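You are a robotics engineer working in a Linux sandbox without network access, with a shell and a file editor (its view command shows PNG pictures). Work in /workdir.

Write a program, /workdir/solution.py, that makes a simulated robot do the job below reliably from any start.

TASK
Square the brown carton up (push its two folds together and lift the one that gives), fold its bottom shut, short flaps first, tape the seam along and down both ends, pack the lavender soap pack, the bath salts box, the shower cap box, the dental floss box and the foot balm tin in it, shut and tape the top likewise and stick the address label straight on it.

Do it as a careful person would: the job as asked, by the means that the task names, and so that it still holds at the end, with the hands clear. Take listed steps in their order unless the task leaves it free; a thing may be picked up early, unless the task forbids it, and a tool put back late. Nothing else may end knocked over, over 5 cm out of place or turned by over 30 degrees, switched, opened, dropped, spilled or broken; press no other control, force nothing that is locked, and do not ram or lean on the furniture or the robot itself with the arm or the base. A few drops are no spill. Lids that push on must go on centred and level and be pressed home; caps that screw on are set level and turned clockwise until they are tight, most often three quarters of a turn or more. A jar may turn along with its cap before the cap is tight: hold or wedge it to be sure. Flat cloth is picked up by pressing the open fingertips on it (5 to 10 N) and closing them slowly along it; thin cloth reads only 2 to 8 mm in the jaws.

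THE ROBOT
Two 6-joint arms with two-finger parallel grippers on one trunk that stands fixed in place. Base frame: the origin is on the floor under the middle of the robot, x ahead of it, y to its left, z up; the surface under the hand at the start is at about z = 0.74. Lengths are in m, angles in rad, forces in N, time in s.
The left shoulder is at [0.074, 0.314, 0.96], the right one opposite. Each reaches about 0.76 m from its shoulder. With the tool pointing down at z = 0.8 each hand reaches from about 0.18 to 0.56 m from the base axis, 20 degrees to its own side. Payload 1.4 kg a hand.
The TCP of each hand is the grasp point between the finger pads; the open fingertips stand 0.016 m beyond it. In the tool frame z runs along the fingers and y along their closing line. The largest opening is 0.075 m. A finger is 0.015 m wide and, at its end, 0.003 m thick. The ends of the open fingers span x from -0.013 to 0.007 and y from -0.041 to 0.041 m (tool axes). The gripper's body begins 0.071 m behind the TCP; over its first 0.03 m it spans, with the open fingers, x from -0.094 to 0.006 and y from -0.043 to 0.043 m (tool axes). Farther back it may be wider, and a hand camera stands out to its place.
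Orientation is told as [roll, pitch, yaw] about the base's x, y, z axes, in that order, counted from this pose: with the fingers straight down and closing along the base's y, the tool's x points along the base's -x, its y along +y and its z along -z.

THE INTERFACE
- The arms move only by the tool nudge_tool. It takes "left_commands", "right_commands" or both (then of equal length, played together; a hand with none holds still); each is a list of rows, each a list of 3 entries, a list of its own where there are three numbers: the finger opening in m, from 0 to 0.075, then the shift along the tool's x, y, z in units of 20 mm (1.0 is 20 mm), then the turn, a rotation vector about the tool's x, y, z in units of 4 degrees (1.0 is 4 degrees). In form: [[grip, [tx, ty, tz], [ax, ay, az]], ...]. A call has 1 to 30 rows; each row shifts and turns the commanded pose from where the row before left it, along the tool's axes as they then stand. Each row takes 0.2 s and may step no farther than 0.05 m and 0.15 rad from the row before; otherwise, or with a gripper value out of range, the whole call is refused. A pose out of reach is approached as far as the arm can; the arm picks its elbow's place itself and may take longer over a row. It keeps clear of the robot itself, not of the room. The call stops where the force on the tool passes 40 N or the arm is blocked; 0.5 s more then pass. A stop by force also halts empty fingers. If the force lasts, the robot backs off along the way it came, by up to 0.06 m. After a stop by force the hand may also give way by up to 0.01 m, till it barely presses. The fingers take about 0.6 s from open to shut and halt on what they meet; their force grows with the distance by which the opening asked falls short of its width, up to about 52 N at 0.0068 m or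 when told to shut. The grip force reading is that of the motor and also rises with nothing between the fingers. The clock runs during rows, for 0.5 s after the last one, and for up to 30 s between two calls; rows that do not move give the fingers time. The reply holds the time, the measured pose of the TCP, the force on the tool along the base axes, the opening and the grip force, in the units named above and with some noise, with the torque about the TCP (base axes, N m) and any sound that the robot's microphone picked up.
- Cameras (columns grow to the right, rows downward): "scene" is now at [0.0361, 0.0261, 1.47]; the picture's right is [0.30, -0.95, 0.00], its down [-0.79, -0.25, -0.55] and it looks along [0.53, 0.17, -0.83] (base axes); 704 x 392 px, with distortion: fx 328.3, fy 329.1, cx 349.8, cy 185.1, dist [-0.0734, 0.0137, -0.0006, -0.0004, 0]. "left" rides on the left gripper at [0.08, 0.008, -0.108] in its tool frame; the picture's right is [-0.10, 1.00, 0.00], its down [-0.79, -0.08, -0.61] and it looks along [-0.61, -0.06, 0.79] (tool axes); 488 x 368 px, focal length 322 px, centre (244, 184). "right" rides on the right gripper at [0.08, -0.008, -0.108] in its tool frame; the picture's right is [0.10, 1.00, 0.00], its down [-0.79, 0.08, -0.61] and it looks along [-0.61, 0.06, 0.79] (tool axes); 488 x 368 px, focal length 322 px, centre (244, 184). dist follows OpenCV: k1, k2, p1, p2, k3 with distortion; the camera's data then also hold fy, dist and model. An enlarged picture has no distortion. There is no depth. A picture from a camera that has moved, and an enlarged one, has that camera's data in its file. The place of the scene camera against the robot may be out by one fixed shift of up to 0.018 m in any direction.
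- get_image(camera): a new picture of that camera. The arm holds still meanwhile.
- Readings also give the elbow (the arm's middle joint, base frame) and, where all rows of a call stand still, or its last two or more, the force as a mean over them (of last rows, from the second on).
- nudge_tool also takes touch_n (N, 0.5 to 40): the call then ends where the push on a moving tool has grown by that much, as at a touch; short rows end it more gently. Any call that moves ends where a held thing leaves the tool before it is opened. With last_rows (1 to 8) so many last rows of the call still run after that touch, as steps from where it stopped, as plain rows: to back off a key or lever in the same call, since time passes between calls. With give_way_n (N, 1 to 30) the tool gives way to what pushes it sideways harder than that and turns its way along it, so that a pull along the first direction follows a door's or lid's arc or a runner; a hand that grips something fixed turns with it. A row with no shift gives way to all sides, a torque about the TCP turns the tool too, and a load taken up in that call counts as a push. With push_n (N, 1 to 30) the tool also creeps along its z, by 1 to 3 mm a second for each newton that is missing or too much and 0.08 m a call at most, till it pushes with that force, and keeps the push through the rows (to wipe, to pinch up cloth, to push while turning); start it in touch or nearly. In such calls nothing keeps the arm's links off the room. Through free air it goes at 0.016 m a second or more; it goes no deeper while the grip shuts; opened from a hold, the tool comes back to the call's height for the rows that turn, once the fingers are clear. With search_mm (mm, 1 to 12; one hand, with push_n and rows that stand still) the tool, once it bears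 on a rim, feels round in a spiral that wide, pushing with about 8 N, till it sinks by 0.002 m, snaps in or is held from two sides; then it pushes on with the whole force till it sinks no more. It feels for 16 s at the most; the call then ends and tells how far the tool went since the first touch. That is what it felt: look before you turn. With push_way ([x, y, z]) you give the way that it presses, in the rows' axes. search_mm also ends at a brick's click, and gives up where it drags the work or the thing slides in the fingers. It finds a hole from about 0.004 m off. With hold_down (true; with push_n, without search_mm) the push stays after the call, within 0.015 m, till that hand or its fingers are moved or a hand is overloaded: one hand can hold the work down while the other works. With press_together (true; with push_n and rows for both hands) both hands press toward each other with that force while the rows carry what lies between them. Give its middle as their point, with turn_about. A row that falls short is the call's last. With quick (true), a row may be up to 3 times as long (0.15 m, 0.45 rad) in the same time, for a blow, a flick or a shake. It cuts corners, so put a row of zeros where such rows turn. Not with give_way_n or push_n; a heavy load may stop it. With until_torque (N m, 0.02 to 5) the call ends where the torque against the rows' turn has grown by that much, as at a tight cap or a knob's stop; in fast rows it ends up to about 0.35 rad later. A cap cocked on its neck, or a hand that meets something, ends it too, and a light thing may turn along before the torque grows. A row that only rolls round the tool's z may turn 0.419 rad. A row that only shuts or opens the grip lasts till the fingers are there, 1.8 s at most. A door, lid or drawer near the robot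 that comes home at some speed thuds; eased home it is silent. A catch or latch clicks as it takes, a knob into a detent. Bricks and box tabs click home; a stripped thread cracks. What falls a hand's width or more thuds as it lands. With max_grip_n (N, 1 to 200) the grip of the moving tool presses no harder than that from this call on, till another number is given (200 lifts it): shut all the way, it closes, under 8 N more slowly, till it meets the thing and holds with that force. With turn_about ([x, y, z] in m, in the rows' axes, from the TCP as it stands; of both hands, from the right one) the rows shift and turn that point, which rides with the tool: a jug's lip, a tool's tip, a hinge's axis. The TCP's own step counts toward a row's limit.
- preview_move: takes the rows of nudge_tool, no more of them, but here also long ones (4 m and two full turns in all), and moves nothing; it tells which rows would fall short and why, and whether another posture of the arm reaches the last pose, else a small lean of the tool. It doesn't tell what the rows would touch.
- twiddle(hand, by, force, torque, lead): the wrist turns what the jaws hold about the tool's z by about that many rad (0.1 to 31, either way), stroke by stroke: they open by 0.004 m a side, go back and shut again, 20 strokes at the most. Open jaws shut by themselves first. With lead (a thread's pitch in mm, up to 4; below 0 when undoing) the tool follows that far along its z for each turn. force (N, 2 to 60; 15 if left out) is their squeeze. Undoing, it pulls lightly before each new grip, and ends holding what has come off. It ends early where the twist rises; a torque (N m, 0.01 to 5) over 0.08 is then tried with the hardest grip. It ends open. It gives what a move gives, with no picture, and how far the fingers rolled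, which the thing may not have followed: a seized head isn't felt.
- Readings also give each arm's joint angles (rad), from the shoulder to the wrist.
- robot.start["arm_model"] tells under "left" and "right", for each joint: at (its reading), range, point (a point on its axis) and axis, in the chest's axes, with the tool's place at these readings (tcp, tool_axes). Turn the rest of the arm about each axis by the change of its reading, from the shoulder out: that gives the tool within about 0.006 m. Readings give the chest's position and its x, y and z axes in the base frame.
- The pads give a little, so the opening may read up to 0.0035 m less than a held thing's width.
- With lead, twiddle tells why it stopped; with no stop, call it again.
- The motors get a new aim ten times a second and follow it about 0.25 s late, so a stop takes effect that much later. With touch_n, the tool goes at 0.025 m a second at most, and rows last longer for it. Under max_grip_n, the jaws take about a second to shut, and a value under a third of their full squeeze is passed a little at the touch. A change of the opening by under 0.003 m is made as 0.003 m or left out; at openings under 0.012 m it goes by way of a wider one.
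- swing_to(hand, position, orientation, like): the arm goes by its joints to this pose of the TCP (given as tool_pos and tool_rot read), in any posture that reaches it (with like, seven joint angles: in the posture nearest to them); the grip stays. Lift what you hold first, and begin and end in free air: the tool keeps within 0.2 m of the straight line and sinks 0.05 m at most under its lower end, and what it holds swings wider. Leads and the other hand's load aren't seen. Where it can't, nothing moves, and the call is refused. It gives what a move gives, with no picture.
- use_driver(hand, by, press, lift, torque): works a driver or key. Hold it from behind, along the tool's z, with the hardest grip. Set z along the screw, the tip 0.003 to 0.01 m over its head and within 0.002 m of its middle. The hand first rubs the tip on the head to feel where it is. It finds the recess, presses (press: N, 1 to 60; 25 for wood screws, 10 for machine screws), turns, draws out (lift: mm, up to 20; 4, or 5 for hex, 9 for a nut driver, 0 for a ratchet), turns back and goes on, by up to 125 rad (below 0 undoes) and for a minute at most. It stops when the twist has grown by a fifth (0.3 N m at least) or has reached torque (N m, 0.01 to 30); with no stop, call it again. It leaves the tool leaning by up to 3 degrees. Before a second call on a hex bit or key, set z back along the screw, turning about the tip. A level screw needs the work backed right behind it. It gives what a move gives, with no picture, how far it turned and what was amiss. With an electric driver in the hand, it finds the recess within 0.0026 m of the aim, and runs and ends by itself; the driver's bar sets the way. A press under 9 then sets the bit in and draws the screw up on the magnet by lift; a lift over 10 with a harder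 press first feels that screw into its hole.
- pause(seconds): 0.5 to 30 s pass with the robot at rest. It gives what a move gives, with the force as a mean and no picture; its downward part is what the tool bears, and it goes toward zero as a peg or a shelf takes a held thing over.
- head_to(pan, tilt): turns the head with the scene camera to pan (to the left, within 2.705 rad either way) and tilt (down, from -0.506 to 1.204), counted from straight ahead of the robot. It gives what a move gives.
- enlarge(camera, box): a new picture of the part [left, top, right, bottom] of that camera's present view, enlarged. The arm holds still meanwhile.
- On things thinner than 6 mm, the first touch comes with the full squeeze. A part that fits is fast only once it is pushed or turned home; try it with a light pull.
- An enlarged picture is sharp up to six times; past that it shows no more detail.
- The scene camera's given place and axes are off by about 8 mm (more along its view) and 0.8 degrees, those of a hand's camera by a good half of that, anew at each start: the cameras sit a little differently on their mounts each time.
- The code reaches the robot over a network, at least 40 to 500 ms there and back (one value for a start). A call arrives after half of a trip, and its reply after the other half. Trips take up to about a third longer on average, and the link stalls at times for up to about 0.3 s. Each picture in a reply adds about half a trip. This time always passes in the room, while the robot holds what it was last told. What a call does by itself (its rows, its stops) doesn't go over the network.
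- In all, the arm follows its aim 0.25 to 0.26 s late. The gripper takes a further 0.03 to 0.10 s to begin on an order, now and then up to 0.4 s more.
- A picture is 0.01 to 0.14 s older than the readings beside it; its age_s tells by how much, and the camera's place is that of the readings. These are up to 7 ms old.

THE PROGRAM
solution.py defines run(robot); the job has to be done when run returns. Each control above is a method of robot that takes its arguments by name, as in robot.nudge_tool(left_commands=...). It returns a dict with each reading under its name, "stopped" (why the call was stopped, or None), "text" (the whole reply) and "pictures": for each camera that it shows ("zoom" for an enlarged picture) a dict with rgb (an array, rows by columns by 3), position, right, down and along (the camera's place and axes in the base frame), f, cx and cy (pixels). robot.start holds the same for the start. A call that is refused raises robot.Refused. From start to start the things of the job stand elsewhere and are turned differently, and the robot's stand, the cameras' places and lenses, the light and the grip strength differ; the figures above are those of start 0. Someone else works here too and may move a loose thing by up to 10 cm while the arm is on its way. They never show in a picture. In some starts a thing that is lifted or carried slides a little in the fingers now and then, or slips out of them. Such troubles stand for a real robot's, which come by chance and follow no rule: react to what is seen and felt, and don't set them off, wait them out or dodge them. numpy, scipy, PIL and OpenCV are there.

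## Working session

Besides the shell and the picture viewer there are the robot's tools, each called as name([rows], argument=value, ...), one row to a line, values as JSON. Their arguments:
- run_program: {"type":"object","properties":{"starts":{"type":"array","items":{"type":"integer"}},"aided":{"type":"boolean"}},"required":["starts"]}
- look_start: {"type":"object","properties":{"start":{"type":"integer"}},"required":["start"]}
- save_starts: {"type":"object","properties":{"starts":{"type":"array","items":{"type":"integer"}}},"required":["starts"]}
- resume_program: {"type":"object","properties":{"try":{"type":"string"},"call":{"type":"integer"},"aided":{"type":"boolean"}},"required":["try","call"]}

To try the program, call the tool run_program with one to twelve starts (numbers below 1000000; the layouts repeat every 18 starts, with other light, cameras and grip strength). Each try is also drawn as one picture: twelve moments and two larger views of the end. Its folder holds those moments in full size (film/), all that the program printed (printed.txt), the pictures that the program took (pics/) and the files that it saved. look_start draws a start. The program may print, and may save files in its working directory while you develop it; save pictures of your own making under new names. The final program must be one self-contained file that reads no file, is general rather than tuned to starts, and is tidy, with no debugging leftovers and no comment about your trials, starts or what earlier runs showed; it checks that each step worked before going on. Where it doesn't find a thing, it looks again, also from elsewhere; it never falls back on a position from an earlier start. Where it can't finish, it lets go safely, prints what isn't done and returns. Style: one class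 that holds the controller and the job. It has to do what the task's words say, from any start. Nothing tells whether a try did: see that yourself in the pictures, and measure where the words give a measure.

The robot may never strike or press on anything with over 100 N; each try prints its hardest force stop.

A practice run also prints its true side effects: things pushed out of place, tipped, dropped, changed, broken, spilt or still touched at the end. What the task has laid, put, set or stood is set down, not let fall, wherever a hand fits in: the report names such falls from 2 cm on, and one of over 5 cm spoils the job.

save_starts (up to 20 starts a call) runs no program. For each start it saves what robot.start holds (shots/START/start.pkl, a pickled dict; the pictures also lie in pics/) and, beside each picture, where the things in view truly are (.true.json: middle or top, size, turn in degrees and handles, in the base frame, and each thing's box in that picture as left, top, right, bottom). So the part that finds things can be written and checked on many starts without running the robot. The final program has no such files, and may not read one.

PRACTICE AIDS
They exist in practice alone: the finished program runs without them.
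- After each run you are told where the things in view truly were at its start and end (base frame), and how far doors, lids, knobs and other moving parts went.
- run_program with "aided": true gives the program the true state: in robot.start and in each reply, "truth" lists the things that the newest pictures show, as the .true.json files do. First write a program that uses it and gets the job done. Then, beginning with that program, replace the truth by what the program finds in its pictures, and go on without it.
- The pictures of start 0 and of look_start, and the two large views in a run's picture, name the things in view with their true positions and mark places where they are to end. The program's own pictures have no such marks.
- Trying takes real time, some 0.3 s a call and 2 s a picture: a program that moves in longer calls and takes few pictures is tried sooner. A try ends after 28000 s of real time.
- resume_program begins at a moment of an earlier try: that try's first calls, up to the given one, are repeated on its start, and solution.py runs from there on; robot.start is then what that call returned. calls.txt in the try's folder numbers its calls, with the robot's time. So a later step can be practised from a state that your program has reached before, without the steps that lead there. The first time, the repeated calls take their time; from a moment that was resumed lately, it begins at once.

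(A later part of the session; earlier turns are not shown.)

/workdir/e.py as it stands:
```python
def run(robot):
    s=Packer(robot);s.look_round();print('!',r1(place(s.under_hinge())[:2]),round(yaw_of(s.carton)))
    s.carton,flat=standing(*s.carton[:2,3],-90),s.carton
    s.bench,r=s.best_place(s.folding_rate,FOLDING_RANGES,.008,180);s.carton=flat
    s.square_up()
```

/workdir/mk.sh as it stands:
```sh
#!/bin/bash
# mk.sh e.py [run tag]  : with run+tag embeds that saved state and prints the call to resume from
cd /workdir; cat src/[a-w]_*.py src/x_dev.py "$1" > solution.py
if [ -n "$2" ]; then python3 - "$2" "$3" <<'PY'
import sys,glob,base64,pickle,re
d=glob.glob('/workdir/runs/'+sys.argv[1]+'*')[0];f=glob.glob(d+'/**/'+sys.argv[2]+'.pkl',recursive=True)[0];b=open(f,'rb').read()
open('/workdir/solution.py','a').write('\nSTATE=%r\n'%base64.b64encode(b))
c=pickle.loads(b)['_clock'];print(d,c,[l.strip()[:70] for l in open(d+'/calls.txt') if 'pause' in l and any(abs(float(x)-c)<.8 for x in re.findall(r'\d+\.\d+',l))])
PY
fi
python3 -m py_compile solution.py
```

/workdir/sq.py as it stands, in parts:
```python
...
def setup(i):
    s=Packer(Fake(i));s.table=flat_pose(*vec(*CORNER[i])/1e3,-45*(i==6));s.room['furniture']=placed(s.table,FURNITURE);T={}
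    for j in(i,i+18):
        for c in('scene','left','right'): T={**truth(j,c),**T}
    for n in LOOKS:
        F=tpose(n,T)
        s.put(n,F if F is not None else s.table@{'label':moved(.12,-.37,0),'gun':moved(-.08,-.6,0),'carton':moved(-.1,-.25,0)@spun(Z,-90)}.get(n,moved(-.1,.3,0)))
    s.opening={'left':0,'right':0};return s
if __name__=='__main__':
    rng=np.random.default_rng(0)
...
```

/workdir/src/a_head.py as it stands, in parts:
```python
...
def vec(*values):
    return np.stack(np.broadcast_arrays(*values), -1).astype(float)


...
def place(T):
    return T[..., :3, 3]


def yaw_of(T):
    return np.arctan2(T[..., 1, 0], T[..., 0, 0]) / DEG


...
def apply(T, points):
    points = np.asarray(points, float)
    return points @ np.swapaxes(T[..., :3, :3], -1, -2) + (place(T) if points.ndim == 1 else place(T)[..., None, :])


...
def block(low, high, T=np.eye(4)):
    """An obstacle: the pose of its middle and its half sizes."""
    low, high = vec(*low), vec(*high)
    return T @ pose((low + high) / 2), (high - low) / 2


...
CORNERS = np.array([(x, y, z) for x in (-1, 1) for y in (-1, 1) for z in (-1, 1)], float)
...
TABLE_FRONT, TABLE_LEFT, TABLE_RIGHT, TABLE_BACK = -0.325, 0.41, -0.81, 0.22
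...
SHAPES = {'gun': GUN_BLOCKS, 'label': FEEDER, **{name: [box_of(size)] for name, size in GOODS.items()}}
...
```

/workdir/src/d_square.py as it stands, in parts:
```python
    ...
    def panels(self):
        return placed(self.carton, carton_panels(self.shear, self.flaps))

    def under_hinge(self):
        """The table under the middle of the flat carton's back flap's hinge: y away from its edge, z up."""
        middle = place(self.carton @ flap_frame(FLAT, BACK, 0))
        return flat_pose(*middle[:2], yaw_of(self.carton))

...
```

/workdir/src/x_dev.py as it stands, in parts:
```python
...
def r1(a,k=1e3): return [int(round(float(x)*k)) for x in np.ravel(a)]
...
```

View /workdir/start0/pics/000_scene.png

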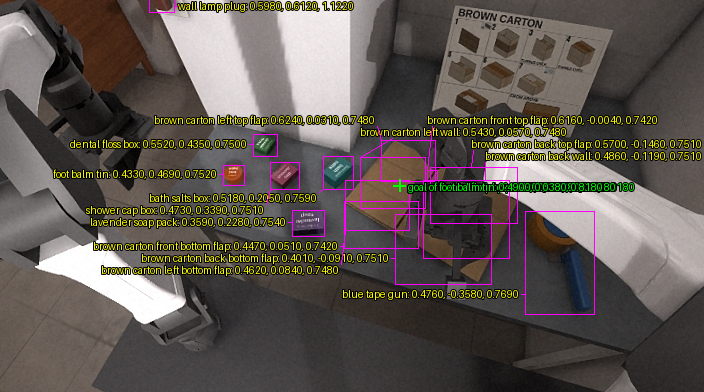

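```bash
cd /workdir && cat t.py pv.py | head -60; cat > plan.py <<'E'
from sq import *
def draw(s,title,extra=()):
    im=np.full((330,480,3),255,np.uint8)
    def px(p): return np.stack([(0.65-p[...,1])*330,(0.95-p[...,0])*330],-1).astype(np.int32)
    def blk(bs,c,fill=True):
        for T,h in bs:
            hull=cv2.convexHull(px(apply(T,CORNERS*h)))
            cv2.fillConvexPoly(im,hull,c) if fill else cv2.polylines(im,[hull],True,c)
    blk([block((TABLE_FRONT,TABLE_RIGHT,0),(.7,TABLE_LEFT,0),s.table)],(225,225,225))
    blk(s.room['furniture'][::3],(120,120,120));blk(s.room['robot'][:1],(0,0,0),False)
    for n in SHAPES:
        if n in s.room: blk(s.room[n],{'gun':(255,0,0),'label':(0,0,255)}.get(n,(0,160,0)))
    P=s.panels();blk(P,(60,130,190),False);blk(P[6:7],(0,200,255))
    for bs in extra: blk(bs,(200,0,200),False)
    for y in(.3,-.3): cv2.circle(im,tuple(int(v) for v in px(vec(.06,y,0))),4,(0,0,0),-1)
    cv2.putText(im,title,(5,15),0,.5,(0,0,0));return im
def sheet(ims,cols,f='v/a.png'):
    ims=ims+[ims[0]*0]*(-len(ims)%cols);cv2.imwrite(f,np.vstack([np.hstack(ims[i:i+cols]) for i in range(0,len(ims),cols)]))
if __name__=='__main__':
    ims=[]
    for i in range(18):
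        s=setup(i);h=place(s.under_hinge());ims.append(draw(s,f'{i} hinge {r1(h[:2])} yaw {yaw_of(s.carton):.0f}'))
    sheet([cv2.resize(m,None,fx=.8,fy=.8,interpolation=cv2.INTER_AREA) for m in ims],4)
E
./mk.sh e.py; python3 plan.py
```

```text
import glob
exec(''.join(open(f).read() for f in sorted(glob.glob('/workdir/src/[a-x]_*.py'))))
from PIL import Image
def load(f):
    p=json.load(open(f.replace('.png','.json')))
    p={k:(np.array(v) if isinstance(v,list) else v) for k,v in p.items()}
    p['rgb']=np.array(Image.open(f).convert('RGB'));return p
class Fake:
    def __init__(s,i): s.start=pickle.load(open(f'/workdir/shots/{i}/start.pkl','rb'))
def lastfile(n,run='*'): return sorted(glob.glob(f'/workdir/runs/{run}*/**/{n}',recursive=True))[-1]
from t import *
def truth(i,cam='scene'):
    t=json.load(open(glob.glob(f'/workdir/shots/{i}/pics/*{cam}.true.json')[0]))
    if isinstance(t,dict): t=[v for v in t.values() if isinstance(v,list)][0]
    return {x['name']:x for x in t}
def first(i):
    s=Packer(Fake(i));raw=dict(s.state['pictures']['scene'])
    K=np.array([[raw['f'],0,raw['cx']-.5],[0,raw['fy'],raw['cy']-.5],[0,0,1]]);N=K.copy();N[1,1]=raw['f']
    raw['rgb']=cv2.undistort(raw['rgb'],K,np.array(raw['dist']),None,N)
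    return s,s.prepare(raw,None)
def sheet(tiles,cols,f='/workdir/v/a.png'):
    h=max(t.shape[0] for t in tiles);w=max(t.shape[1] for t in tiles)
    tiles=[np.pad(t,((0,h-t.shape[0]),(0,w-t.shape[1]),(0,0))) for t in tiles];tiles+=[tiles[0]*0]*(-len(tiles)%cols)
    Image.fromarray(np.vstack([np.hstack(tiles[k:k+cols]) for k in range(0,len(tiles),cols)]).astype(np.uint8)).save(f)
```

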